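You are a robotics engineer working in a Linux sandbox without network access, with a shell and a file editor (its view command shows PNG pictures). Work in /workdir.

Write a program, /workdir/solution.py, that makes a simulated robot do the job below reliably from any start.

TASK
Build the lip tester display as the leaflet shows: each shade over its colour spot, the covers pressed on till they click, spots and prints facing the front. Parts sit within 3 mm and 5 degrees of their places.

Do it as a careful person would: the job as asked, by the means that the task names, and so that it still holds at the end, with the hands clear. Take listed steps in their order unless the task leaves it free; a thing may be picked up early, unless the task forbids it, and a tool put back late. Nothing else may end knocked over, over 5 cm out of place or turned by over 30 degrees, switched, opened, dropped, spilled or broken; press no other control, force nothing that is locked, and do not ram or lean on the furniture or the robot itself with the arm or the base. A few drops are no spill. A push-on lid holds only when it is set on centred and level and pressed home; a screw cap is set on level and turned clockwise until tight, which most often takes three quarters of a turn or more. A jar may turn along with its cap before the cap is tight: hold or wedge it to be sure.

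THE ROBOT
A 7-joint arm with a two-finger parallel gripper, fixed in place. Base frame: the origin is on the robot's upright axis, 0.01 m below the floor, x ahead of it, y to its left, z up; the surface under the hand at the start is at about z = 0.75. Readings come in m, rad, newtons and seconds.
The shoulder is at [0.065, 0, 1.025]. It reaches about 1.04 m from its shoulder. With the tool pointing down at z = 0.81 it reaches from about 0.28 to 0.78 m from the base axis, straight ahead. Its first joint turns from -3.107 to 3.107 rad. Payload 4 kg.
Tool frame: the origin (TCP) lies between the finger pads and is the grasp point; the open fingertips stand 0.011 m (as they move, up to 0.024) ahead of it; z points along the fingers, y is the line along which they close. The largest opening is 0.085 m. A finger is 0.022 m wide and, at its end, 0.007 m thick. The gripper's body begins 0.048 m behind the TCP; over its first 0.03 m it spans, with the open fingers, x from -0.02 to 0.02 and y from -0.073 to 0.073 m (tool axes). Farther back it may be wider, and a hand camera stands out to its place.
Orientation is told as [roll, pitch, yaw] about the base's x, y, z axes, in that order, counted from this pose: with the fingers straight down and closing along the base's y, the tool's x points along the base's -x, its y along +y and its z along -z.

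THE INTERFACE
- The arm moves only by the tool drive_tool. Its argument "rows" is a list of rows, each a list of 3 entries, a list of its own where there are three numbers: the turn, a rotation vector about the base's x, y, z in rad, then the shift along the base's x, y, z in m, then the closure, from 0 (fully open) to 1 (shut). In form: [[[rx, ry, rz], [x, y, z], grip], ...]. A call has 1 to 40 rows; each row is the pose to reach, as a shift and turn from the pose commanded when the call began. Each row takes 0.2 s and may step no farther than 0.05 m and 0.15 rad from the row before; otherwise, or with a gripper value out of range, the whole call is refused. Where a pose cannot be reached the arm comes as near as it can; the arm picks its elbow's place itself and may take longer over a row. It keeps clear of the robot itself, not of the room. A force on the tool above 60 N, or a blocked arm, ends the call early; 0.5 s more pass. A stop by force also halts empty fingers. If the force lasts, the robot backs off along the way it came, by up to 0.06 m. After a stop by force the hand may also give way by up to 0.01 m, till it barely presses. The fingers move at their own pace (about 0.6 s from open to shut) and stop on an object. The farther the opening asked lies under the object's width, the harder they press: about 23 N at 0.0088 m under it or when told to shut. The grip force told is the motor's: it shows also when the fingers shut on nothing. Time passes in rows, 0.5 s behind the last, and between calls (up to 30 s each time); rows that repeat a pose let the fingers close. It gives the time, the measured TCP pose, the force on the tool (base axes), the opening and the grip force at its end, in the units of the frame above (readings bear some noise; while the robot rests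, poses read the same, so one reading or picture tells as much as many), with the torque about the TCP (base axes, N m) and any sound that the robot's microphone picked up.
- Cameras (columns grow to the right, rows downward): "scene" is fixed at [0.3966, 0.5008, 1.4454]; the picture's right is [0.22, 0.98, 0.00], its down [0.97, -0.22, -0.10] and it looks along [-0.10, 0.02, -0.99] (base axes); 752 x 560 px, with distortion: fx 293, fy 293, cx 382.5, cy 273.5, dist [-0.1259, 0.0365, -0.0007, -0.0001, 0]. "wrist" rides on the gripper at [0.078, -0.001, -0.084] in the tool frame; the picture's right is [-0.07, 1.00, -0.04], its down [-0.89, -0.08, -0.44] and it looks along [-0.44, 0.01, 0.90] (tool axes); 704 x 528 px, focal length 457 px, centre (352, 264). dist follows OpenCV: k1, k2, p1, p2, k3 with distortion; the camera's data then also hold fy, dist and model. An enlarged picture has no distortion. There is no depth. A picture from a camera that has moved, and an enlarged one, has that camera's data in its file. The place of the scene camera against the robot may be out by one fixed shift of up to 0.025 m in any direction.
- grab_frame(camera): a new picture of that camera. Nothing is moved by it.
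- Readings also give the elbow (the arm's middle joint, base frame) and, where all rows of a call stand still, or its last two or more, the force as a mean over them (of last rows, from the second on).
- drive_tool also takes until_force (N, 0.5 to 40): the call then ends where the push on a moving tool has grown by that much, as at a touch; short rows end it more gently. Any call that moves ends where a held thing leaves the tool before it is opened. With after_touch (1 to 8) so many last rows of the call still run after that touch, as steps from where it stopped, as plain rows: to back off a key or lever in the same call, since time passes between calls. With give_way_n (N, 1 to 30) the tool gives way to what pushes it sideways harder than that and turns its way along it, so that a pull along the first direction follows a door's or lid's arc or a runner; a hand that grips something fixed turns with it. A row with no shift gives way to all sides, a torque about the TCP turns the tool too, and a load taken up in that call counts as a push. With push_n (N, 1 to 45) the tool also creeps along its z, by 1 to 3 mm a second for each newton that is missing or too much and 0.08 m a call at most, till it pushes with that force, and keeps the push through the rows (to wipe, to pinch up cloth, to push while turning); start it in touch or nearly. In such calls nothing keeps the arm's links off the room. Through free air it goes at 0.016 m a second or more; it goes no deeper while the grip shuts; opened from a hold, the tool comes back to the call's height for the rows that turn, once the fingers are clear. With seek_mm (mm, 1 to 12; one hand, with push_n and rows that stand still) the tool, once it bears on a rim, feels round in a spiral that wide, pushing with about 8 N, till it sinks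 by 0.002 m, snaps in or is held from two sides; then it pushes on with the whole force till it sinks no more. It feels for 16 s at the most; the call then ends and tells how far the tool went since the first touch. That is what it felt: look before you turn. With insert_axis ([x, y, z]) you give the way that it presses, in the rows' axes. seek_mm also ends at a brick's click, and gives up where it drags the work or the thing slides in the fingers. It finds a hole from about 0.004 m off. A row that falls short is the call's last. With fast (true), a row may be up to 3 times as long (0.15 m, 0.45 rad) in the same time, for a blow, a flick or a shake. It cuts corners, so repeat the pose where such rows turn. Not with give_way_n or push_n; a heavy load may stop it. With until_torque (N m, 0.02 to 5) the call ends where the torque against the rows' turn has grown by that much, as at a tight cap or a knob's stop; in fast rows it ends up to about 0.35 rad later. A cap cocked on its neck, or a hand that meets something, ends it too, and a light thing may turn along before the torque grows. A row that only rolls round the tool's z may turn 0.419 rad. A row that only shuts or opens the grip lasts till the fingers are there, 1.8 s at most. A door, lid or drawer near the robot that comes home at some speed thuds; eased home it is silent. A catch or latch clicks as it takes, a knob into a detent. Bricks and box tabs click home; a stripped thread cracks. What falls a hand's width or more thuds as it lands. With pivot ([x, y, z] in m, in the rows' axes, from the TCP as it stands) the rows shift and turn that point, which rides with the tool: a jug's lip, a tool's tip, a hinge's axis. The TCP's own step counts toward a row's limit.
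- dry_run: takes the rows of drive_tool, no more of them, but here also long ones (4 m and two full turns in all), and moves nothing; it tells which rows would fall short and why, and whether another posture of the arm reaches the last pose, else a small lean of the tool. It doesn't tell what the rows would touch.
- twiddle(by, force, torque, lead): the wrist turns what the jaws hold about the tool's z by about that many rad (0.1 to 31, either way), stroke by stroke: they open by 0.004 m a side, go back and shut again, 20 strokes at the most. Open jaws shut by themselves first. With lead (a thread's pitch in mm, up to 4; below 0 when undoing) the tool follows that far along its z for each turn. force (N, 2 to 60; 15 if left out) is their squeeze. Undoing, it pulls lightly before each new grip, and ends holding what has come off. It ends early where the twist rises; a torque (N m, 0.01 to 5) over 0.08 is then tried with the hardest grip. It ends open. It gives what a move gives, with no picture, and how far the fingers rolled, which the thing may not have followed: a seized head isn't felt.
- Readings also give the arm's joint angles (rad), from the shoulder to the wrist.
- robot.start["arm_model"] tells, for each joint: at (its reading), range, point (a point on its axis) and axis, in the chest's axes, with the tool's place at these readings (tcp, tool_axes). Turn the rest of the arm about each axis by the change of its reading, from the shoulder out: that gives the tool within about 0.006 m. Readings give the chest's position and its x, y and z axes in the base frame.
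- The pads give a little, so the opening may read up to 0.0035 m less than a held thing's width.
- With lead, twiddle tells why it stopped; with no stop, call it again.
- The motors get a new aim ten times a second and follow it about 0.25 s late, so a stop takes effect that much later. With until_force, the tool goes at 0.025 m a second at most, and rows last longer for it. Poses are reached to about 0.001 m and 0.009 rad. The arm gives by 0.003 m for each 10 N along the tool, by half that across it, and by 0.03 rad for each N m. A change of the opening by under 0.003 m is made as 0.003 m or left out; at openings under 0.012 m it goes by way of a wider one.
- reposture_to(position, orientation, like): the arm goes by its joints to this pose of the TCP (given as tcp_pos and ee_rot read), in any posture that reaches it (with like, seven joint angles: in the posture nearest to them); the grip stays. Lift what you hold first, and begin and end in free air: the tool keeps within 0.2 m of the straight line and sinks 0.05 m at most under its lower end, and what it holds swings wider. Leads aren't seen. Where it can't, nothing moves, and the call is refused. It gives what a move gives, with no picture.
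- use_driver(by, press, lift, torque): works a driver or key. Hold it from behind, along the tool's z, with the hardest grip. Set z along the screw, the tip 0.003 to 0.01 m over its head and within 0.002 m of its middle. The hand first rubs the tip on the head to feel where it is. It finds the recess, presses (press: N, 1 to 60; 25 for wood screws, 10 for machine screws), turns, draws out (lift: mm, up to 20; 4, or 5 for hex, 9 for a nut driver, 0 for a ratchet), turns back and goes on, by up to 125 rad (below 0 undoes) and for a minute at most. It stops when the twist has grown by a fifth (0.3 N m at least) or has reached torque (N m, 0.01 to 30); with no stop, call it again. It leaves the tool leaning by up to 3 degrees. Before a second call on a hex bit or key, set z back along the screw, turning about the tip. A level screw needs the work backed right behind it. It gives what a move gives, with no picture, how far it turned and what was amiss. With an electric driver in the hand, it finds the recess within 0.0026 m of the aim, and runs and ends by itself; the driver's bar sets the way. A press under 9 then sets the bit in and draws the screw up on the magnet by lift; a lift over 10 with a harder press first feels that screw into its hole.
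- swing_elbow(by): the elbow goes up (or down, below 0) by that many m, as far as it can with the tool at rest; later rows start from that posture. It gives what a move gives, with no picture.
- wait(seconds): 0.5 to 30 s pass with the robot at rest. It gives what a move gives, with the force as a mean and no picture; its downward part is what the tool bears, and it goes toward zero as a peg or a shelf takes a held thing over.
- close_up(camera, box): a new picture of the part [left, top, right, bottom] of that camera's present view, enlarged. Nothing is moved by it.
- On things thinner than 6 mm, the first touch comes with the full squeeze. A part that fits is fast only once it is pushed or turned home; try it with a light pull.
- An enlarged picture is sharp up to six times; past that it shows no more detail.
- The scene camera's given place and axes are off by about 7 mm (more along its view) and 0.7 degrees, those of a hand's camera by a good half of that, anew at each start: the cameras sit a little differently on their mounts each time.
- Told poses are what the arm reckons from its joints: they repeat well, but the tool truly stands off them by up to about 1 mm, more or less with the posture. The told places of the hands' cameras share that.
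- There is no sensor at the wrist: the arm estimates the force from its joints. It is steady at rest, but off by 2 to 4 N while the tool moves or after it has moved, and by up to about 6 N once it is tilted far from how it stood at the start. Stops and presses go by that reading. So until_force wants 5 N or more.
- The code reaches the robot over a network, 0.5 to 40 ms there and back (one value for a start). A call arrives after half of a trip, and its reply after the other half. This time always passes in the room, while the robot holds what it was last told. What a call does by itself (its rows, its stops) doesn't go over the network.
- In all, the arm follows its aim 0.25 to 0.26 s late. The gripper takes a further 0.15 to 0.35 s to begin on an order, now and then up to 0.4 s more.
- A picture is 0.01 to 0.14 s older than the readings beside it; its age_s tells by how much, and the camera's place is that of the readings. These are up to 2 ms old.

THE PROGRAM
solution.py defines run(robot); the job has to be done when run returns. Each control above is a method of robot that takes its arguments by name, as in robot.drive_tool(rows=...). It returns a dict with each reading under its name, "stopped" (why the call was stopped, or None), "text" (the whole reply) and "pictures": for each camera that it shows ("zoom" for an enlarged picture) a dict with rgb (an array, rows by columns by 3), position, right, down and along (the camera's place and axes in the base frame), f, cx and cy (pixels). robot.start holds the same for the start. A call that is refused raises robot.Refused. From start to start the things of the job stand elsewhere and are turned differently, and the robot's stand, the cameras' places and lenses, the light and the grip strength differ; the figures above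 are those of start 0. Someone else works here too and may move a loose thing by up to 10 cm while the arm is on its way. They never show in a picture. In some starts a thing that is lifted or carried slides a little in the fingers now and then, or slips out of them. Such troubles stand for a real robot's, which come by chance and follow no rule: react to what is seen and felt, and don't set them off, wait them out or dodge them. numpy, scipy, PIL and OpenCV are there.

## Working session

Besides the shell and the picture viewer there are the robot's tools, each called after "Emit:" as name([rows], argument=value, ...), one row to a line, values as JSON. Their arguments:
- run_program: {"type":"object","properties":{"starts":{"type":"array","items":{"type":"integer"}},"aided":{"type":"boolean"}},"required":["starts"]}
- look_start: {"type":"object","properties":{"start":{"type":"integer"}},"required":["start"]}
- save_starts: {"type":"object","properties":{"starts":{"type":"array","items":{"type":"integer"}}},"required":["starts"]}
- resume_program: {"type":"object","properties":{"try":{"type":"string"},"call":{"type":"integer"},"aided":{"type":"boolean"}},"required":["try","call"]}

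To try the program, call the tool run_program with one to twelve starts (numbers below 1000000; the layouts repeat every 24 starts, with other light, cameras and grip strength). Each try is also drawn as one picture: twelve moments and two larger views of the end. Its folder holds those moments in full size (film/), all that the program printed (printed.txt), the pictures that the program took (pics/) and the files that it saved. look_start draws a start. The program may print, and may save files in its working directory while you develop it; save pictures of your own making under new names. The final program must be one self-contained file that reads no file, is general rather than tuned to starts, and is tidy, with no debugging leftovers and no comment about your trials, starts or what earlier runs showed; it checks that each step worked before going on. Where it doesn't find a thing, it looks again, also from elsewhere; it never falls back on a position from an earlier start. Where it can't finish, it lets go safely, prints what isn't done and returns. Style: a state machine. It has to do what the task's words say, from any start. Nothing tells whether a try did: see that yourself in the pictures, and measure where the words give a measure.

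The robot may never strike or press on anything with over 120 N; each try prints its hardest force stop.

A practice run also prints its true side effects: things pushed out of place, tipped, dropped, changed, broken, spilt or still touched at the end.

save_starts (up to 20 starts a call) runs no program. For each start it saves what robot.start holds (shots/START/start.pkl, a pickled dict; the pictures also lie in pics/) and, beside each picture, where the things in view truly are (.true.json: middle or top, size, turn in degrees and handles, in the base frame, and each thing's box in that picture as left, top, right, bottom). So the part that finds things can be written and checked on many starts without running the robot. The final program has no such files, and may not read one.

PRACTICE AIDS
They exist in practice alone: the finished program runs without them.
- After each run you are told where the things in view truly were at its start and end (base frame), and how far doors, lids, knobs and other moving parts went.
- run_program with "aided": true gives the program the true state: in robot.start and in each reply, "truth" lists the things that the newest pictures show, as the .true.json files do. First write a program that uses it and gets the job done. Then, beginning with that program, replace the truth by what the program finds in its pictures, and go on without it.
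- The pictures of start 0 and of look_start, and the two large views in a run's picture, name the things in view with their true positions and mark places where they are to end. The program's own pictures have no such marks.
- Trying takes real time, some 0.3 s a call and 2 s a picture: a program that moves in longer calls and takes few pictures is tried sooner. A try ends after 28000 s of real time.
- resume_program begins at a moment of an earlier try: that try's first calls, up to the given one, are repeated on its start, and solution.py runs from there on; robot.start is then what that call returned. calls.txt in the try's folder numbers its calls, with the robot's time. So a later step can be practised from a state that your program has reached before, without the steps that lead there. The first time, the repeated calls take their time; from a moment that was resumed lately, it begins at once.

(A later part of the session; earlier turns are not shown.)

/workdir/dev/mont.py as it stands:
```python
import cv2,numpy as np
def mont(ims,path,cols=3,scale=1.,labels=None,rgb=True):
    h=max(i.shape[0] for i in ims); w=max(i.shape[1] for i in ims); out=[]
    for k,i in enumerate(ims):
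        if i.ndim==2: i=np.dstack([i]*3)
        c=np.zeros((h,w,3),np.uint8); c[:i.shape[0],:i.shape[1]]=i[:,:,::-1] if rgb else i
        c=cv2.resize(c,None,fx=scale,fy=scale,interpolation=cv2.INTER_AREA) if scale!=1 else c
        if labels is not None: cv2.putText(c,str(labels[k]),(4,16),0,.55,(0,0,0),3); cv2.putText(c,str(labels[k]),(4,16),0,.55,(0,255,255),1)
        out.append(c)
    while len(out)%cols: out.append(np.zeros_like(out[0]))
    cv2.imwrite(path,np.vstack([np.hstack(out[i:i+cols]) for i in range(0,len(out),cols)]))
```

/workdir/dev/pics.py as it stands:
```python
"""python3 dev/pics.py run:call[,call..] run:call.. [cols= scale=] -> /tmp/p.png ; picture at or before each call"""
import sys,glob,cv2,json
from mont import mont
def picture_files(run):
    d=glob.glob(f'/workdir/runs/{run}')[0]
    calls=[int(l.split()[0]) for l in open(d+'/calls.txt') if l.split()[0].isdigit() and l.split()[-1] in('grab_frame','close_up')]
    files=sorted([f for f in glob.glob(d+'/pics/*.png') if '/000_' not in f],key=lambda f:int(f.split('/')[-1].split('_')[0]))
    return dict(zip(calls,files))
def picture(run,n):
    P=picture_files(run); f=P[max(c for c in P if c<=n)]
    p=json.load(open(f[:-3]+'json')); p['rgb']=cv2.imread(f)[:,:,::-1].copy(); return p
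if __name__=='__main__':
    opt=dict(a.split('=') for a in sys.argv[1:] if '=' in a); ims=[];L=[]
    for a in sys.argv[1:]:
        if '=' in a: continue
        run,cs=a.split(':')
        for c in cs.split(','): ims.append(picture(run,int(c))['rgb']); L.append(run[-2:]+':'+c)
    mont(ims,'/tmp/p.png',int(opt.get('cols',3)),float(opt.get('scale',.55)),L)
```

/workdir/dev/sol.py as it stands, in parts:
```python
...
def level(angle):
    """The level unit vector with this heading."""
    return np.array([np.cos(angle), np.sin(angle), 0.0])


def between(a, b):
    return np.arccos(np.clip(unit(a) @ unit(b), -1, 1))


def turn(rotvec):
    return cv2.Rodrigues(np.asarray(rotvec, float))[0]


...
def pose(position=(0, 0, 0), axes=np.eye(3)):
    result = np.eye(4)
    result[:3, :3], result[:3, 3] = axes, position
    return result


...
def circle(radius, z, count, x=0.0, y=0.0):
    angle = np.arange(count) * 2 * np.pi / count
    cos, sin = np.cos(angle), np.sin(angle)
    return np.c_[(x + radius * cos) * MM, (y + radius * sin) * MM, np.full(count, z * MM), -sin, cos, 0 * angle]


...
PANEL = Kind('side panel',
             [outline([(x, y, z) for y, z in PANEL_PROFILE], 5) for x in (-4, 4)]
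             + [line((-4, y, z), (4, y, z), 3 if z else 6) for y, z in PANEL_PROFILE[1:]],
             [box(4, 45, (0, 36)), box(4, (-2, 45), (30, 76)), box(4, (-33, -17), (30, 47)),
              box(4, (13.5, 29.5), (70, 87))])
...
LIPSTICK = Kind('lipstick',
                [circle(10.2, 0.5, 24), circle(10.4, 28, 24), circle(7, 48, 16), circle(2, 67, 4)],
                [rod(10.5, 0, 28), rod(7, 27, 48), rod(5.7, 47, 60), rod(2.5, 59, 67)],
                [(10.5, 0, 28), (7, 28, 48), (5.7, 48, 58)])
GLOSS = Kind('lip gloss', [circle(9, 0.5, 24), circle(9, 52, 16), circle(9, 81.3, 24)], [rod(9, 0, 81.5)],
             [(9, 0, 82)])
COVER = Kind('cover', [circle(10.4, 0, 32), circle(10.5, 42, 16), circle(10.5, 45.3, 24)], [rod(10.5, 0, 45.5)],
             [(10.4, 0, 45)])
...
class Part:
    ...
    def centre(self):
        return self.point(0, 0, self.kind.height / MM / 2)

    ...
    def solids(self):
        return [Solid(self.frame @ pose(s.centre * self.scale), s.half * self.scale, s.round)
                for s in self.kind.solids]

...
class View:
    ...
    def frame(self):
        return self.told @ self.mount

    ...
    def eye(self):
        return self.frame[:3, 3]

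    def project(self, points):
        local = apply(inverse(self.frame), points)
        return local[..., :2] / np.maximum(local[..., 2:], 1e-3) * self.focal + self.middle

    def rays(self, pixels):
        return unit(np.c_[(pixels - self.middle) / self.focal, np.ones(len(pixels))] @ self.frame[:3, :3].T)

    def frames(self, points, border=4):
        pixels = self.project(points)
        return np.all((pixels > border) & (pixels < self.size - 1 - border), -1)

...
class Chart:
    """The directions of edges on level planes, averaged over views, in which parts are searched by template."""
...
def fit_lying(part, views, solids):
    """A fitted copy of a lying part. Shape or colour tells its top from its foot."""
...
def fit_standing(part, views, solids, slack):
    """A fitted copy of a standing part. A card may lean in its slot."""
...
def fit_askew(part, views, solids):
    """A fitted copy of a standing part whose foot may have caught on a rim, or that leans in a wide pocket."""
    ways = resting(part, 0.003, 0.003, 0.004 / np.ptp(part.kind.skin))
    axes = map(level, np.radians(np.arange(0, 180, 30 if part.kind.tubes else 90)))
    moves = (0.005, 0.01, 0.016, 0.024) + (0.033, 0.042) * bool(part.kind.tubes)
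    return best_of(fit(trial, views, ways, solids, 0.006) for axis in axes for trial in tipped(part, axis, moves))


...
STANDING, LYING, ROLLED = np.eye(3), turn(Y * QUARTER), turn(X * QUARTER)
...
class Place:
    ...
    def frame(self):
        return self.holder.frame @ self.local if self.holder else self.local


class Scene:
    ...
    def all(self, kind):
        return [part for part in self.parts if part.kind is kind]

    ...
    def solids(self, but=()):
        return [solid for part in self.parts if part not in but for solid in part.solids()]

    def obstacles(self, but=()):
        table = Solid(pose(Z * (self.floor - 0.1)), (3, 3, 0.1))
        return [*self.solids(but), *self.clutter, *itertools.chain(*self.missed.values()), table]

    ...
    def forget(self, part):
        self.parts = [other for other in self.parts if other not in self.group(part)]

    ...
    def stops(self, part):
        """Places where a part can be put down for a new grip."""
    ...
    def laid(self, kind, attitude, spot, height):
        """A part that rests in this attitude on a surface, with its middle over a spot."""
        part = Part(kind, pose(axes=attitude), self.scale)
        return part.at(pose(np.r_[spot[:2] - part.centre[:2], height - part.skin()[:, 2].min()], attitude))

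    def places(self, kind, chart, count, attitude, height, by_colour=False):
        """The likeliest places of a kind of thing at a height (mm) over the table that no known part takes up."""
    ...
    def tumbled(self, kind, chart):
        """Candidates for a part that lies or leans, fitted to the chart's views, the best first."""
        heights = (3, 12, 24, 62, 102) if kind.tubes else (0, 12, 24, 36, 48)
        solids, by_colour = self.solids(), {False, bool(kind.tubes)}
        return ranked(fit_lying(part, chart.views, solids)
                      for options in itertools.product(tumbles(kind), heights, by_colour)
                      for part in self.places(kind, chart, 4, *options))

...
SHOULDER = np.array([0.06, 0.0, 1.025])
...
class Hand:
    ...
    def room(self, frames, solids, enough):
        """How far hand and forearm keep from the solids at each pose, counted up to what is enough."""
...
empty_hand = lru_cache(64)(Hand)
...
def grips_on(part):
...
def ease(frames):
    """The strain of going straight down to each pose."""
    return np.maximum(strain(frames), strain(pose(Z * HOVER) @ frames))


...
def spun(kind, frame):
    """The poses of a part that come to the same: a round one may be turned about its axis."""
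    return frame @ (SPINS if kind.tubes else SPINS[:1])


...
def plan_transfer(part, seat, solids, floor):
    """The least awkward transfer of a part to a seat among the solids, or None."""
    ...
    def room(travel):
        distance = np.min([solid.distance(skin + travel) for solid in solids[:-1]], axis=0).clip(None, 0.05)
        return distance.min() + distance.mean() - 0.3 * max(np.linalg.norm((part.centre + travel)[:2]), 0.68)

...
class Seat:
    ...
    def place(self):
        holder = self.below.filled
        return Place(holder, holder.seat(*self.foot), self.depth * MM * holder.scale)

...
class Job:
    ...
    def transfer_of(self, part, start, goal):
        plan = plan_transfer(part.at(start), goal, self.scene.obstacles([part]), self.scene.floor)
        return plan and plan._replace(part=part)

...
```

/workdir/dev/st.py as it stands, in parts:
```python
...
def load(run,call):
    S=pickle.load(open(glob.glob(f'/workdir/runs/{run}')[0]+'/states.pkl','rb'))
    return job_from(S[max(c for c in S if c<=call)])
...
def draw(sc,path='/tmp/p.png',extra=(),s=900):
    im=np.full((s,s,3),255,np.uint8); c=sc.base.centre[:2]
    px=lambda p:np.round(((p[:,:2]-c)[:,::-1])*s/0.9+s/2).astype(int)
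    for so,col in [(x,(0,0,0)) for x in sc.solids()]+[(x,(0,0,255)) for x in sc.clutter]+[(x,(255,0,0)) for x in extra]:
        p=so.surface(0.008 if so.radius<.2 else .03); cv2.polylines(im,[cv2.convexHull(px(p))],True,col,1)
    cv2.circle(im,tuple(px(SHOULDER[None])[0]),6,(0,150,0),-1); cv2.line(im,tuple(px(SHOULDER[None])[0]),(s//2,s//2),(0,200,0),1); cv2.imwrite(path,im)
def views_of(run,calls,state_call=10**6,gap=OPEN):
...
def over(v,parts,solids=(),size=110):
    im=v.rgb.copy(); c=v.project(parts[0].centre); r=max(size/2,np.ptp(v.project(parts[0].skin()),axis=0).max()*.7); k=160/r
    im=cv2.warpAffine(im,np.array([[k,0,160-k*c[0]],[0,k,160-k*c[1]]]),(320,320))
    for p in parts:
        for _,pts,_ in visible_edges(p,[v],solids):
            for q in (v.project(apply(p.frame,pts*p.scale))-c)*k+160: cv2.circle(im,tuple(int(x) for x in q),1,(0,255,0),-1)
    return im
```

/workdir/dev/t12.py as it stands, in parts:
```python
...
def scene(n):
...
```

View /tmp/p.png

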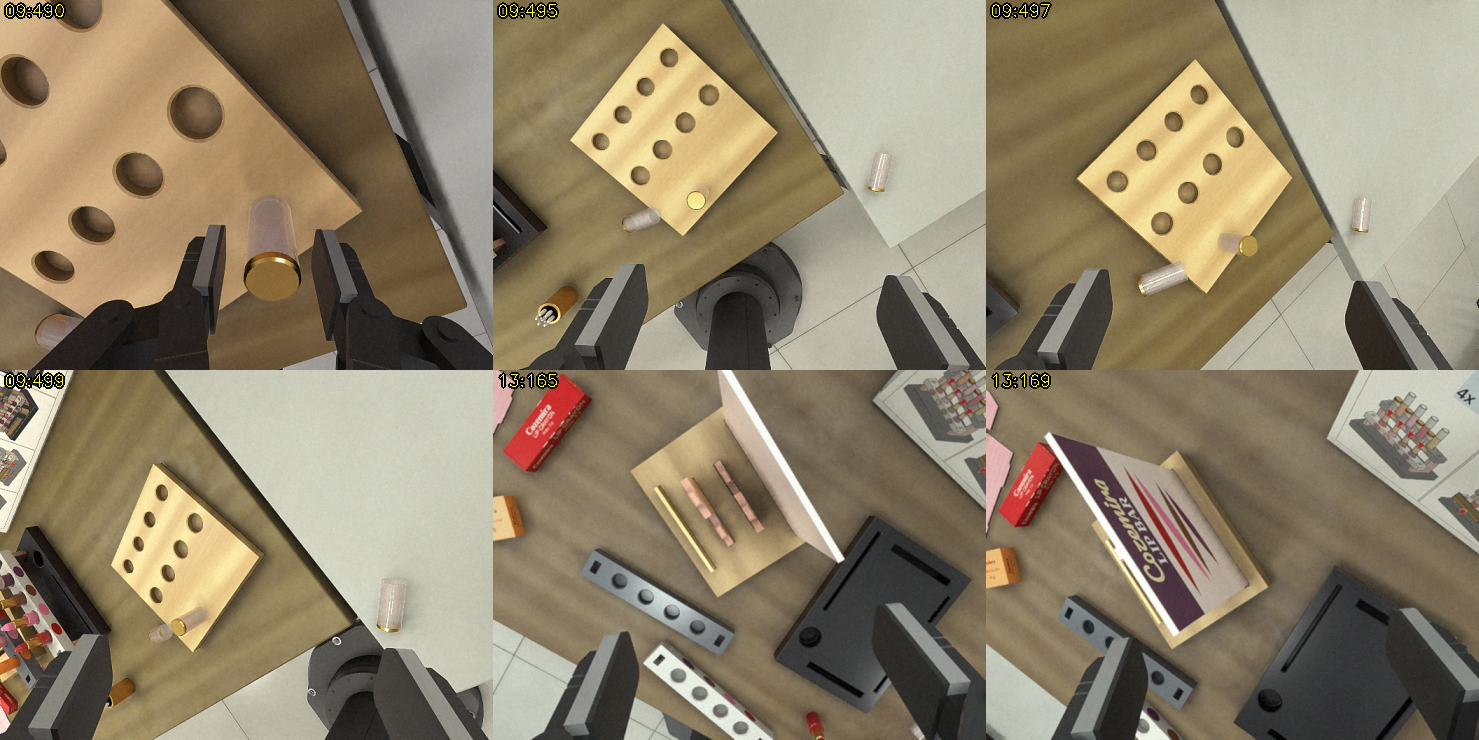

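```bash
cd /workdir/dev && export OMP_NUM_THREADS=1 && cat > /tmp/a.py <<'E'
from st import *
from mont import mont
V=views_of('039_start109',[495,497,499])
px=[((880-493)/.7,172/.7),((1361-986)/.7,215/.7),(391/.7,(604-370)/.7)]
A=np.zeros((3,3));b=np.zeros(3)
for v,p in zip(V,px):
    r=v.rays(np.array([p]))[0]; M=np.eye(3)-np.outer(r,r); A+=M; b+=M@v.eye
c=np.linalg.solve(A,b); j=load('039_start109',490); print(c,j.scene.floor,j.scene.scale)
j=load('039_start113',152); sc=j.scene
V=views_of('039_start113',range(163,170))
for p in sc.all(PANEL):
    so=sc.solids([p]); a=fit_standing(p,V,so,.004); b=fit_askew(p,V,so); print(p.centre,a.match,b.match,b.centre-p.centre,np.degrees(between(b.axis,Z)))
E
PYTHONPATH=. python3 /tmp/a.py; grep -h "look_over" ../runs/039_start113/log.txt | head -3; tail -3 ../runs/039_start113/log.txt | cut -c1-400; grep "inspect side panel" ../runs/039_start113/log.txt | cut -c1-150 | head -30
```

```text
  90  164   look_over 3 []
 169  285   look_over 3 []
 396  737   study side panel [124.1 769.1 749.8] None err[-23.9  42.1 -31.2] yaw 91.6 tilt 0
 397  742 NOTE VERDICT ['side panel[  47.1 -231.8   -2.3] y-25 t0', 'side panel[ -99.  -247.3   -2.3] y155 t0', 'lipstick bar[207.4 -95.8 -41.7] y-101 t0', 'gloss bar[ 123.8 -265.3  -79.4] y89 t0', 'lipstick[216.7  42.1 -46.5] y0 t0', 'lipstick[178.9  42.1 -46.5] y0 t0', 'lipstick[141.2  42.1 -46.5] y0 t0', 'lipstick[103.5  42.1 -46.5] y0 t0', 'lip gloss[ 19.6 206.7 -79.1] y0 t0', 'lip gloss[-18.1
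 397  742 real 946 cpu 300 MB 394
 175  315   refit inspect side panel lying 3 0.48 d [-1.3  2.1 -4. ] err[224.3  84.5 -34.3] yaw 130.4 tilt 0
 181  321   refit inspect side panel lying 3 0.37 d [-3.8 -1.5 11.9] err[244.1  66.9  10.7] yaw 3.1 tilt 0
 214  364   refit inspect side panel  2 0.24 d [ 0.2 -0.7 -0.1] err[ 210.1 -110.3    1.7] yaw 24.2 tilt 0
 218  368   refit inspect side panel  2 0.25 d [-3.8  0.1  0. ] err[ 126.5 -232.6    1.8] yaw -160.6 tilt 0
 222  402   refit inspect side panel  2 0.40 d [-2.2  2.6 -3.2] err[ -38.1 -209.    23.2] yaw -166.4 tilt 0
 228  409   refit inspect side panel lying 3 0.39 d [-2.2  4.8 -8.5] err[ -49.9 -190.1   27.1] yaw -165.9 tilt 0
 234  420   refit inspect side panel lying 3 0.50 d [ -1.    1.1 -13.7] err[ 798.6 -745.8  -41.5] yaw 126.3 tilt 0
 266  464   refit inspect side panel  2 0.26 d [ 0.3 -0.6 -0. ] err[ 210.2 -110.4    1.9] yaw 23.6 tilt 0
 270  468   refit inspect side panel  2 0.25 d [-2.   3.   0.1] err[ 128.4 -230.     2. ] yaw -153.5 tilt 0
 274  478   refit inspect side panel  2 0.21 d [ 1.1 -4.2  0. ] err[ 8.9 76.2 -1. ] yaw 12.3 tilt 0
 278  484   refit inspect side panel  2 0.38 d [-1.2 -1.6 -0. ] err[ 438.3 -172.5   -1.1] yaw -166.1 tilt 0
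 284  521   refit inspect side panel lying 3 0.42 d [ -6.3   2.1 -10.5] err[22.  60.5 29.2] yaw 0.1 tilt 0
 290  529   refit inspect side panel lying 3 0.35 d [  1.2 -10.7   1. ] err[-3.1 28.3  5.9] yaw 91.3 tilt 0
 296  540   refit inspect side panel lying 3 0.45 d [  2.9   3.2 -12.3] err[ 798.8 -748.4  -42.2] yaw -137.7 tilt 0
 326  583   refit inspect side panel  2 0.25 d [-1.2  0.8 -0. ] err[ 208.9 -108.8    1.8] yaw 28.2 tilt 0
 330  587   refit inspect side panel  2 0.16 d [-0.4  0.3  0. ] err[ 130.  -232.4    1.9] yaw -153.4 tilt 0
 336  626   refit inspect side panel lying 3 0.94 d [ -3.3   4.9 -20.7] err[-24.9  43.4 -31.9] yaw -90.0 tilt 0
 342  635   refit inspect side panel lying 3 0.53 d [ 0.   0.5 -3. ] err[ 651.4 -632.2  -34.9] yaw 96.6 tilt 0
 348  648   refit inspect side panel lying 3 0.23 d [-4.   2.6 -6.2] err[-224.7 -214.6  -13.3] yaw -104.4 tilt 0
 380  689   refit inspect side panel  2 0.23 d [ 0.5 -0.   0. ] err[ 210.6 -109.6    1.9] yaw 24.8 tilt 0
 384  694   refit inspect side panel  2 0.25 d [-1.7  2.5  0. ] err[ 128.8 -230.3    1.9] yaw -153.5 tilt 0
 390  731   refit inspect side panel lying 3 0.90 d [-11.4   0.3 -22.4] err[-30.5  40.4 -30.8] yaw -132.0 tilt 0
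 396  737   refit inspect side panel lying 3 0.93 d [ -5.4   2.9 -21.1] err[-23.8  42.1 -31.2] yaw 91.6 tilt 0Traceback (most recent call last):
  File "/tmp/a.py", line 1, in <module>
    from st import *
  File "/workdir/dev/st.py", line 3, in <module>
    from sol import *
  File "/workdir/dev/sol.py", line 13, in <module>
    import cv2
ModuleNotFoundError: No module named 'cv2'
```

```bash
cd /workdir/dev && export OMP_NUM_THREADS=1 && PYTHONPATH=$PYTHONPATH:. python3 /tmp/a.py
```

```text
[ 0.594 -0.171  0.782] 0.7399761642700554 1.0193648869885816
[0.115 0.711 0.78 ] 0.6949638377065244 0.7107860403017955 [-0. -0. -0.] 0.5248150335655661
[0.148 0.727 0.78 ] 0.7182126395370928 0.7418095245298031 [ 0.  0. -0.] 0.43098282993116926
```

```bash
cd /workdir/dev && export OMP_NUM_THREADS=1 && cat > /tmp/a.py <<'E'
from st import *
from mont import mont
V=views_of('039_start109',[495,497,499])
j=load('039_start109',490); sc=j.scene
c=np.array([.594,-.171,.782]); lost=min(sc.all(COVER),key=lambda p:np.linalg.norm(p.centre[:2]-[.594,0])); sc.forget(lost)
ch=Chart(V,lost.centre-.3,lost.centre+.3,.002)
for h in (3,12,24,31,43,62):
  for col in (False,True):
    P=list(sc.places(COVER,ch,30,LYING,h,col)); k=[(i,round(p.match,2),(p.centre-c).round(3)) for i,p in enumerate(P) if np.linalg.norm((p.centre-c)[:2])<.02]
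    print(h,col,[round(p.match,2) for p in P[:5]],k)
R=sc.tumbled(COVER,ch)
for p in R[:8]: print(p.match,p.centre)
mont([over(v,[p]) for p in R[:4] for v in V],'/tmp/p.png',6,.7)
E
PYTHONPATH=$PYTHONPATH:. python3 /tmp/a.py
```

```text
3 False [0.5, 0.46, 0.46, 0.45, 0.45] []
3 True [4.59, 4.34, 4.0, 3.8, 3.52] []
12 False [0.49, 0.46, 0.46, 0.45, 0.45] []
12 True [4.54, 4.52, 4.5, 4.44, 4.39] []
24 False [0.52, 0.51, 0.5, 0.49, 0.49] []
24 True [8.88, 5.16, 4.63, 4.12, 4.02] []
31 False [0.49, 0.47, 0.46, 0.46, 0.46] []
31 True [21.71, 11.55, 7.06, 6.37, 5.32] []
43 False [0.55, 0.52, 0.49, 0.49, 0.46] []
43 True [21.87, 10.01, 8.64, 8.57, 8.56] []
62 False [0.61, 0.58, 0.56, 0.51, 0.5] []
62 True [36.74, 23.54, 18.64, 11.44, 9.02] []
0.5228673948182 [0.804 0.256 0.817]
0.49766972248370833 [0.802 0.266 0.815]
0.442573039939529 [0.723 0.222 0.854]
0.3788021601639785 [0.725 0.212 0.859]
0.3591825518852625 [0.829 0.241 0.813]
0.3554066048040018 [0.726 0.215 0.856]
0.35442949624001224 [0.505 0.159 0.853]
0.342439027932974 [0.79  0.184 0.855]
```

```bash
cd /workdir/dev && export OMP_NUM_THREADS=1 && cat ed.py && cat > /tmp/a.py <<'E'
from st import *
from mont import mont
V=views_of('039_start109',[495,497,499])
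j=load('039_start109',490); sc=j.scene
c=np.array([.594,-.171,.782]); lost=min(sc.all(COVER),key=lambda p:np.linalg.norm(p.centre[:2]-[.594,0])); sc.forget(lost)
ch=Chart(V,c-.05,c+.05,.002)
for h in (12,24,31,43):
  for col in (False,True):
    P=list(sc.places(COVER,ch,3,LYING,h,col)); 
    print(h,col,[(round(p.match,2),(p.centre-c).round(3), round(fit_lying(p,V,[]).match,2)) for p in P])
E
PYTHONPATH=$PYTHONPATH:. python3 /tmp/a.py; head -40 cases.py; head -30 lyc.py
```

```text
def sub(f,a,b,n=1):
    s=open(f).read(); assert s.count(a)>=1,(f,a); open(f,'w').write(s.replace(a,b,n))
def cut(f,a,b,new):
    s=open(f).read(); i=s.index(a); j=s.index(b,i) if b else len(s); open(f,'w').write(s[:i]+new+s[j:])
H,K,V,C,P,A,S,J=['/workdir/src/'+n+'.py' for n in '10_head 20_kit 30_vision 40_scene 50_plan 60_arm 70_scout 80_job'.split()]
D='/workdir/dev/debug_tail.py'
12 False [(0.28, array([-0.038, -0.002, -0.019]), np.float64(0.26)), (0.25, array([-0.032, -0.016, -0.019]), np.float64(0.28)), (0.25, array([-0.04 ,  0.016, -0.019]), np.float64(0.29))]
12 True [(2.05, array([-0.05 ,  0.01 , -0.019]), np.float64(0.33)), (1.5, array([-0.036,  0.01 , -0.019]), np.float64(0.29)), (0.63, array([ 0.002,  0.046, -0.019]), np.float64(0.09))]
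24 False [(0.24, array([-0.046,  0.014, -0.007]), np.float64(0.23)), (0.24, array([-0.034,  0.018, -0.007]), np.float64(0.3)), (0.23, array([-0.032,  0.03 , -0.007]), np.float64(0.27))]
24 True [(1.19, array([-0.024,  0.008, -0.007]), np.float64(0.2)), (0.52, array([-0.04 , -0.   , -0.007]), np.float64(0.24)), (0.49, array([-0.012,  0.01 , -0.007]), np.float64(0.12))]
31 False [(0.24, array([-0.032,  0.022,  0.   ]), np.float64(0.21)), (0.22, array([-0.03, -0.02,  0.  ]), np.float64(0.23)), (0.22, array([-0.046,  0.024,  0.   ]), np.float64(0.24))]
31 True [(1.49, array([-0.036, -0.   ,  0.   ]), np.float64(0.21)), (1.44, array([-0.024,  0.006,  0.   ]), np.float64(0.16)), (0.78, array([-0.048,  0.002,  0.   ]), np.float64(0.16))]
43 False [(0.24, array([-0.04 ,  0.022,  0.013]), np.float64(0.23)), (0.21, array([-0.036,  0.038,  0.013]), np.float64(0.28)), (0.21, array([-0.026, -0.022,  0.013]), np.float64(0.17))]
43 True [(2.45, array([-0.036, -0.002,  0.013]), np.float64(0.16)), (1.38, array([-0.018,  0.002,  0.013]), np.float64(0.16)), (0.98, array([-0.05 ,  0.05 ,  0.013]), np.float64(0.29))]
from data import *
import sol
K={k.name:k for k in vars(sol).values() if isinstance(k,Kind)}
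def view_of(c,key):
    s=c[key]; p=dict(s['pic']); p['rgb']=cv2.imdecode(p['rgb'],1)
    return View(p,c['mount'],[x.moved(s['tool']) for x in finger_solids(s['gap'])])
def held(c,key): return Part(K[c['kind']],c[key]['tool']@inverse(c['grip']),c['scale'])
def cases(run): return pickle.load(open(f'/workdir/runs/{run}/cases.pkl','rb'))
from st import *
import os,re
def runs():
    return [d.split('/')[-1] for d in sorted(glob.glob('/workdir/runs/0[2-9]*')) if os.path.exists(d+'/states.pkl') and any('calib' in l for l in open(d+'/log.txt'))]
def setup(run):
    j=first(run); sc=j.scene; L=list(open(f'/workdir/runs/{run}/log.txt'))
    n=int([l for l in L if 'look_over' in l][0][:4]); b=int([l for l in L if ' base ' in l][0][:4])
    V=views_of(run,list(range(3,b+5))+list(range(n-5,n+1))); tray=sc.all(TRAY)[0]
    known=[p for p in sc.all(COVER) if not p.upright]; sc.parts=[p for p in sc.parts if p not in known]
    return sc,V,tray,known
```

```bash
cd /workdir/dev && export OMP_NUM_THREADS=1 && cat > /tmp/a.py <<'E'
from st import *
from mont import mont
V=views_of('039_start109',range(494,560))
c=np.array([.594,-.171,.782]); ims=[];L=[]
for v in V:
    if v.frames(c):
        im=v.rgb.copy(); cv2.circle(im,tuple(int(x) for x in v.project(c)),5,(0,255,0),1); ims.append(im); L.append(v.call)
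mont(ims[:9],'/tmp/p.png',3,.55,L)
E
PYTHONPATH=$PYTHONPATH:. python3 /tmp/a.py
```

```text
(no output)
```

View /tmp/p.png

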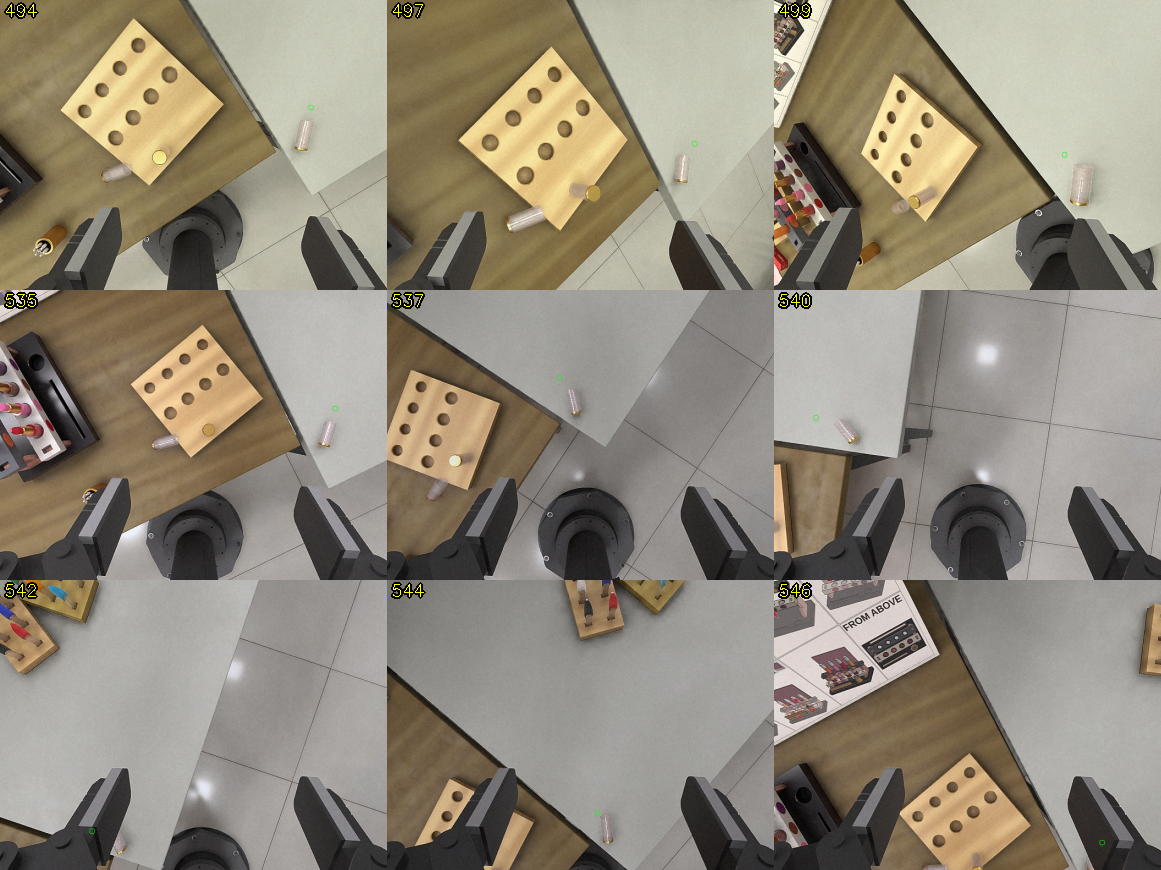

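```bash
cd /workdir/dev && export OMP_NUM_THREADS=1 && cat > /tmp/a.py <<'E'
from st import *
from mont import mont
V=views_of('039_start109',[494,497,499])
px=[((880-493)/.7,172/.7),((1361-986)/.7,215/.7),(391/.7,(604-370)/.7)]
A=np.zeros((3,3));b=np.zeros(3)
for v,p in zip(V,px):
    r=v.rays(np.array([p]))[0]; M=np.eye(3)-np.outer(r,r); A+=M; b+=M@v.eye
c=np.linalg.solve(A,b); j=load('039_start109',490); sc=j.scene; print(c,sc.floor)
lost=min(sc.all(COVER),key=lambda p:np.linalg.norm(p.centre[:2]-[.594,0])); sc.forget(lost)
ch=Chart(V,lost.centre-.3,lost.centre+.3,.002)
for h in (-20,-10,3,12,24):
  for col in (False,True):
    sc.floor-=.05; P=list(sc.places(COVER,ch,30,LYING,h+50/sc.scale,col)); sc.floor+=.05
    k=[(i,round(p.match,2),(p.centre-c).round(3),round(fit_lying(p,V,[]).match,2)) for i,p in enumerate(P) if np.linalg.norm((p.centre-c)[:2])<.02]
    print(h,col,[round(p.match,2) for p in P[:5]],k)
E
PYTHONPATH=$PYTHONPATH:. python3 /tmp/a.py
```

```text
[ 0.55  -0.179  0.75 ] 0.7399761642700554
-20 False [0.57, 0.51, 0.48, 0.46, 0.46] [(2, 0.48, array([-0.006, -0.012, -0.019]), np.float64(0.36))]
-20 True [16.85, 13.1, 12.33, 9.27, 9.23] []
-10 False [0.55, 0.54, 0.53, 0.51, 0.48] [(7, 0.47, array([ 0.002,  0.   , -0.009]), np.float64(0.57))]
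-10 True [18.34, 12.43, 8.58, 5.35, 4.88] []
3 False [0.45, 0.45, 0.44, 0.44, 0.44] [(26, 0.39, array([ 0.002, -0.002,  0.004]), np.float64(0.56))]
3 True [4.01, 4.01, 3.8, 3.77, 3.75] []
12 False [0.55, 0.51, 0.49, 0.48, 0.47] []
12 True [4.61, 4.38, 4.25, 4.12, 4.11] []
24 False [0.59, 0.49, 0.49, 0.48, 0.48] []
24 True [11.88, 10.94, 8.87, 8.5, 5.44] []
```

```bash
cd /workdir/dev && export OMP_NUM_THREADS=1 && awk '$1>=190 && $1<=240' ../runs/039_start117/log.txt | grep -v "refit follow\|refit review" | cut -c1-200 | head -40; echo; grep -n "DROP\|drag\|regrip\|inspect lipstick lying\|GIVEUP" ../runs/039_start110/log.txt | cut -c1-170 | head -40
```

```text
 191  292   refit inspect side panel  2 0.92 d [-0.6  0.7  0. ] err[-0.5  0.7  0.1] yaw 0.4 tilt 0
 191  292 CHOOSE side panel (-95, 10, 8)  cost 0.3 width 8 tilt 0 [ 0.  18.1 78.7] lean 0
 193  298   refit approach side panel  1 0.88 d [ 0.4 -0.6  0. ] err[-0.1  0.1  0.1] yaw 0.4 tilt 0
 196  301   refit pick side panel  1 0.91 d [-0.5  0.2  0. ] err[-0.7  0.3  0.2] yaw 0.4 tilt 0
 199  304   refit pick panel rack  1 0.91 d [0.3 0.  0. ] -
 199  304   picked gap 7.9 q [ 1.6  1.   0.4  0.8 -0.3  1.4 -1.5] F [0.9, 0.5, -0.6]
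 201  312   refit align display base  1 0.91 d [-0.1  0.2  0.1] err[ 0.1  0.9 -0. ] yaw 0.4 tilt 0
 201  312   in hand: belief err[0.1 0.4 0.8] yaw 0.3 tilt 0  
 204  318    down [0.1 0.2 0.7] F [1.4, 0.5, 1.7] q [ 1.1  0.7 -0.2  1.6  0.1  0.8  1.2]
 207  321   refit check side panel  1 0.93 d [-0.2  0.3  0.1] err[ 0.3  0.8 -0.2] yaw 0.4 tilt 0
 207  321 CHOOSE lipstick bar (0, -15, 44)  cost 0.7 width 38 tilt 16 [-4.6  0.  27.4] lean 0
 209  324   refit approach lipstick bar  1 0.94 d [-0.6  0.2  0.1] err[ 0.1  0.7 -0.4] yaw -0.3 tilt 0
 212  328   refit pick lipstick bar  1 0.89 d [-0.2 -0.1  0.1] err[-0.   0.7 -0.3] yaw -0.3 tilt 0
 214  332   picked gap 38.4 q [ 1.4  0.7 -0.4  1.7  0.   0.6  1.1] F [1.3, -0.1, -1.2]
 215  334    !! drive_tool None thud  [1.36, 0.585, -0.442, 1.632, -0.016, 0.845, 1.108]
 217  337 NOTE DROP 4 gap 0.0
 217  337 NOTE forget lipstick bar [-62.2 498.6 890. ] 0.83
 217  337 TROUBLE carry the lipstick bar slipped out of the fingers -> recover tcp [-57.8 497.2 908.4] gap 0.0
 223  346   look_over 3 []
 227  354    !! swing_elbow None None SHORT [0.138, 0.258, -0.602, 2.311, -0.986, 0.929, 1.857]
 228  354   refit inspect lipstick bar  2 0.97 d [-0.6  0.2 -0.2] err[-0.5  0.7 -0.4] yaw -179.9 tilt 0
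 230  358   study lipstick bar [-84.5 450.7 750.6] [[95.0, 20.0, 23.0], [127.0, 57.0, 72.0], [72.0, 37.0, 24.0], [61.0, 25.0, 41.0]] err[-0.5  0.7 -0.4] yaw 0.1 tilt 0
 230  358 CHOOSE lipstick bar (0, -15, 44)  cost 0.8 width 38 tilt 16 [-4.6  0.  27.4] lean 0
 232  363   refit approach lipstick bar  1 0.94 d [-0.6  0.2  0.1] err[-1.   0.9 -0.3] yaw 0.1 tilt 0
 235  367   refit pick lipstick bar  1 0.17 d [-0.3 -0.6 -0. ] err[-82.3  63.2  -1.3] yaw 8.2 tilt 63
 235  367 TROUBLE pick the lipstick bar is not between the fingers -> recover tcp [-80.5 449.8 768.4] gap 54.4
 236  369    !! drive_tool None thud  [1.454, 0.637, -0.37, 1.883, -0.059, 0.522, 1.145]

68: 194  326 NOTE DROP 2 gap 0.0
90: 233  390 NOTE DROP 1 gap 0.0
148: 318  525 NOTE DROP 1 gap 0.0
171: 343  596   refit inspect lipstick lying 3 0.73 d [ 0.3  0.4 -0.5] err[0.2 0.1 0.6] yaw - tilt 90
173: 343  596 NOTE regrip False False
174: 345  618   refit drag lipstick lying 1 0.77 d [-0.3 -0.2 -0. ] err[-0.1 -0.1  0.5] yaw - tilt 90
175: 348  628 NOTE drag lipstick [19.8 11.5  0.1]
193: 360  647   refit inspect lipstick lying 3 0.29 d [ 2.7 -2.6  2.2] err[-7.2  5.9  2.8] yaw - tilt 90
198: 378  703   refit inspect lipstick lying 3 0.77 d [0.3 0.4 0.4] err[ 0.  -0.4  0.9] yaw - tilt 90
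200: 378  703 NOTE regrip False False
201: 380  724   refit drag lipstick lying 1 0.70 d [ 0.   0.4 -0. ] err[0.1 0.  0.9] yaw - tilt 90
202: 383  735 NOTE drag lipstick [ 1.4 17.9 -0.2]
219: 395  753   refit inspect lipstick lying 3 0.76 d [-2.2 -2.6 -0.3] err[ 0.2 -0.2  0.5] yaw - tilt 90
220: 395  753 NOTE regrip False False
249: 417  796 NOTE regrip False False
278: 439  843 NOTE regrip False False
309: 469  902   refit inspect lipstick lying 3 0.78 d [-0.1 -0.2 -0.2] err[ 0.1 -0.4  0.3] yaw - tilt 90
310: 469  902 NOTE GIVEUP lipstick
384: 595 1088 NOTE DROP 8 gap 0.0
459: 673 1256   refit inspect lipstick lying 3 0.77 d [-0.1 -0.1  0.2] err[ 0.1 -0.5  0.5] yaw - tilt 90
```

```bash
cd /workdir/dev && export OMP_NUM_THREADS=1 && python3 pics.py 039_start117:219,232,235 039_start110:339,391,395 cols=3 scale=0.55
```

```text
(no output)
```

View /tmp/p.png

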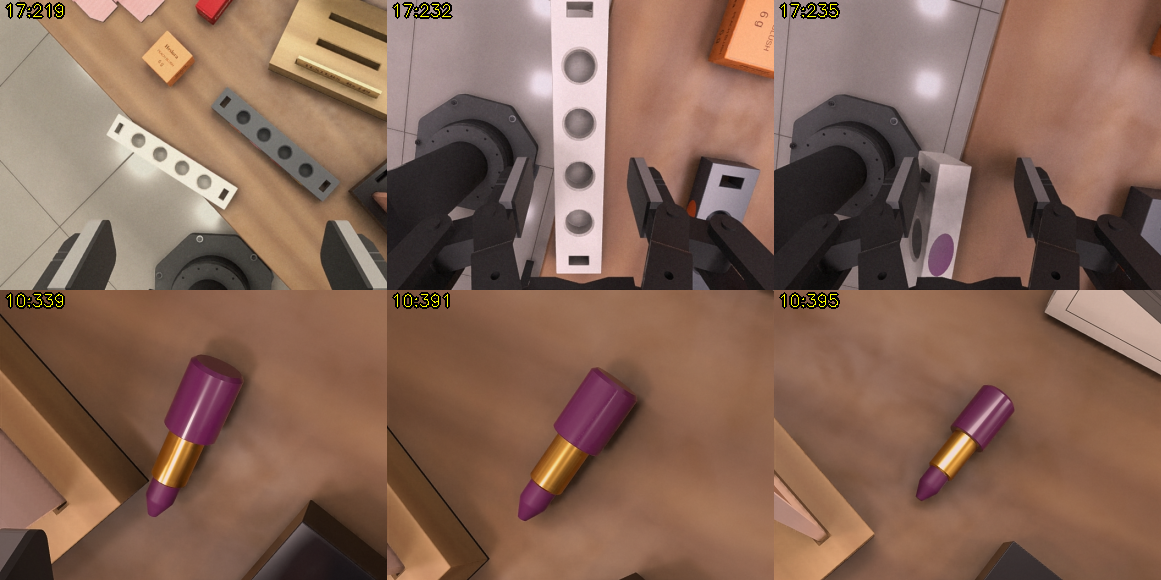

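```bash
cd /workdir/dev && export OMP_NUM_THREADS=1 && cat > /tmp/a.py <<'E'
from st import *
for call in (343,378,395):
    j=load('039_start110',call); sc=j.scene
    p=[p for p in sc.all(LIPSTICK) if not p.upright][0]; print(call,p.centre,p.axis)
    so=sc.obstacles([p]); names=[q.kind.name for q in sc.parts if q is not p for s in q.solids()]+['clutter']*len(sc.clutter)+['table']
    best=[]
    for g in grips_on(p):
        picks=spun(p.kind,p.frame)@g.frame; h=empty_hand(g.width+.006); e=ease(picks); ok=np.isfinite(e)
        if ok.any() and h.room(picks[:1],p.solids(),.003)[0]>.001:
            r=h.room(picks[ok],so,.01); k=r.argmax(); f=picks[ok][k]
            rr=[h.room(f[None],[s],.01)[0] for s in so]
            best.append((round(r[k],4),names[int(np.argmin(rr))],round(np.degrees(between(g.frame[:3,2],-Z))),f[:3,2].round(2).tolist(),e[ok][k].round(2)))
    for b in sorted(best,reverse=True)[:4]: print('  ',b)
    print('  stops',len(sc.stops(p)))
draw(sc,extra=p.solids(),s=600)
E
PYTHONPATH=$PYTHONPATH:. python3 /tmp/a.py
```

```text
343 [0.215 0.658 0.754] [-0.667 -0.745 -0.005]
   (np.float64(0.0097), 'table', 90, [-0.05, 0.05, -1.0], np.float64(0.07))
   (np.float64(0.0097), 'table', 90, [-0.05, 0.05, -1.0], np.float64(0.02))
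   (np.float64(0.0096), 'header card', 90, [-0.05, 0.05, -1.0], np.float64(0.02))
   (np.float64(0.0072), 'header card', 90, [-0.05, 0.05, -1.0], np.float64(0.02))
  stops 10
378 [0.245 0.661 0.754] [-0.667 -0.745  0.024]
   (np.float64(0.01), 'display base', 90, [-0.05, 0.01, -1.0], np.float64(0.13))
   (np.float64(0.01), 'display base', 90, [-0.05, 0.01, -1.0], np.float64(0.1))
   (np.float64(0.01), 'display base', 90, [-0.05, 0.01, -1.0], np.float64(0.07))
   (np.float64(0.0099), 'table', 90, [-0.05, 0.01, -1.0], np.float64(0.37))
  stops 10
395 [0.244 0.676 0.754] [-0.807 -0.59   0.011]
   (np.float64(0.0097), 'table', 90, [-0.04, 0.04, -1.0], np.float64(0.22))
   (np.float64(0.0097), 'table', 90, [-0.04, 0.04, -1.0], np.float64(0.18))
   (np.float64(0.0097), 'table', 90, [-0.04, 0.04, -1.0], np.float64(0.14))
   (np.float64(0.0095), 'table', 90, [-0.04, 0.04, -1.0], np.float64(0.46))
  stops 10
```

View /tmp/p.png

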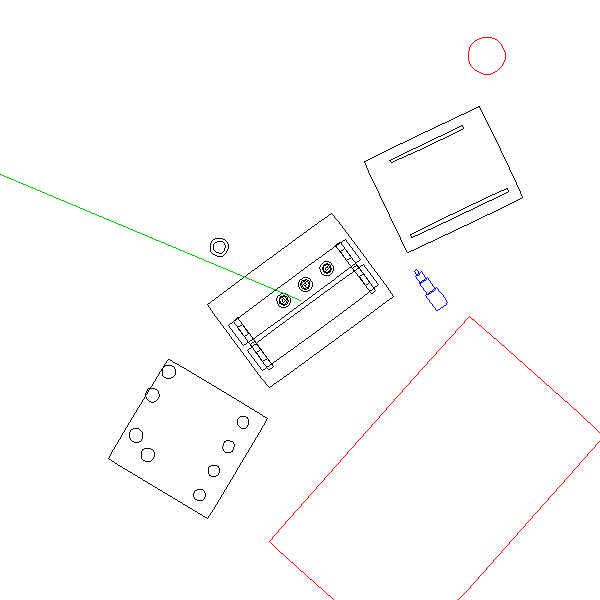

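```bash
cd /workdir/dev && export OMP_NUM_THREADS=1 && cat > /tmp/a.py <<'E'
from st import *
import sol
j=load('039_start110',395); sc=j.scene
p=[p for p in sc.all(LIPSTICK) if not p.upright][0]
seat=[s for s in j.seats if s.kind is LIPSTICK and not s.part][0]
r0=sol.route; n=[0,0]
def route(*a):
    r=r0(*a); n[0]+=1; n[1]+=bool(r); return r
sol.route=route
for stop in sc.stops(p):
    n[:]=0,0; a=j.transfer_of(p,p.frame,stop.frame); na=tuple(n); n[:]=0,0; b=j.transfer_of(p,stop.frame,seat.place.frame)
    print(stop.frame[:3,3],stop.frame[:3,2],a and round(a.cost,1),na,b and round(b.cost,1),n)
E
PYTHONPATH=$PYTHONPATH:. python3 /tmp/a.py
```

```text
[-0.099  0.537  0.753] [ 0.284 -0.959  0.   ] 0.7 (1, 1) None [0, 0]
[0.033 0.543 0.743] [0. 0. 1.] None (0, 0) 0.5 [1, 1]
[0.032 0.542 0.743] [0. 0. 1.] None (0, 0) 0.5 [1, 1]
[-0.136  0.544  0.743] [0. 0. 1.] None (0, 0) 1.3 [1, 1]
[0.075 0.532 0.753] [-0.028 -1.     0.   ] 0.4 (1, 1) None [0, 0]
[0.074 0.531 0.753] [-0.027 -1.     0.   ] 0.4 (1, 1) None [0, 0]
[-0.062  0.532  0.743] [0. 0. 1.] None (0, 0) 0.9 [1, 1]
[-0.069  0.565  0.753] [ 0.223 -0.975  0.   ] 0.6 (1, 1) None [0, 0]
[-0.027  0.521  0.753] [ 0.164 -0.986  0.   ] 0.4 (1, 1) None [0, 0]
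[-0.102  0.577  0.743] [0. 0. 1.] None (0, 0) 1.1 [1, 1]
```

```bash
cd /workdir/dev && export OMP_NUM_THREADS=1 && cat > /tmp/a.py <<'E'
from st import *
j=load('039_start110',395); sc=j.scene
p=[p for p in sc.all(LIPSTICK) if not p.upright][0]
seat=[s for s in j.seats if s.kind is LIPSTICK and not s.part][0]
S=sc.stops(p); print(np.array(sc.vacant)[:,:2].round(2).tolist())
for a in [s for s in S if s.frame[2,2]<.5][:3]:
    print([ (lambda t:t and (round(t.cost,1),round(np.degrees(between(t.grip.frame[:3,2],-Z)))))(j.transfer_of(p,a.frame,b.frame)) for b in S if b.frame[2,2]>.5])
table=sc.obstacles()[-1:]
up=pose([.4,.4,sc.floor])
for kind in (LIPSTICK,COVER,GLOSS):
  for r in (.4,.5,.6,.7):
    out=[]
    for yaw in (0,45,90,135,180):
        spot=SHOULDER+r*level(.8); q=sc.laid(kind,turn(Z*(.8+np.radians(yaw)))@LYING.T,spot,sc.floor)
        t=plan_transfer(q,up,table,sc.floor); out.append(t and (float(round(t.cost,1)),round(np.degrees(between(t.grip.frame[:3,2],-Z)))))
    print(kind.name,r,out)
E
PYTHONPATH=$PYTHONPATH:. python3 /tmp/a.py
```

```text
[[-0.1, 0.58], [-0.06, 0.53], [-0.02, 0.49], [-0.14, 0.54], [-0.09, 0.5], [-0.04, 0.47], [-0.01, 0.59], [0.03, 0.54], [0.07, 0.5], [-0.01, 0.59], [0.03, 0.54], [0.07, 0.5], [0.32, 0.19], [0.37, 0.55], [0.46, 0.54], [0.27, 0.66]]
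[None, None, None, None, None]
[None, None, None, None, None]
[None, None, None, None, None]
lipstick 0.4 [None, (2.2, 48), (1.3, 48), (1.2, 48), (1.2, 48)]
lipstick 0.5 [None, (1.9, 56), (1.3, 48), (1.3, 48), (1.5, 56)]
lipstick 0.6 [None, (1.5, 56), (1.0, 48), (2.0, 64), None]
lipstick 0.7 [None, (1.1, 48), (2.2, 56), None, None]
cover 0.4 [None, (2.1, 48), (1.2, 48), (1.2, 48), (1.2, 48)]
cover 0.5 [None, (1.8, 56), (1.2, 56), (1.3, 56), (1.6, 64)]
cover 0.6 [None, (1.1, 56), (1.0, 48), (2.7, 64), None]
cover 0.7 [None, (1.0, 56), (2.3, 64), None, None]
lip gloss 0.4 [None, (1.9, 64), (1.1, 56), (1.1, 56), (1.1, 56)]
lip gloss 0.5 [None, (1.2, 64), (1.0, 56), (1.1, 56), (1.3, 64)]
lip gloss 0.6 [None, (1.0, 56), (0.9, 56), (2.6, 64), None]
lip gloss 0.7 [(1.2, 64), (0.9, 56), (1.8, 64), None, None]
```

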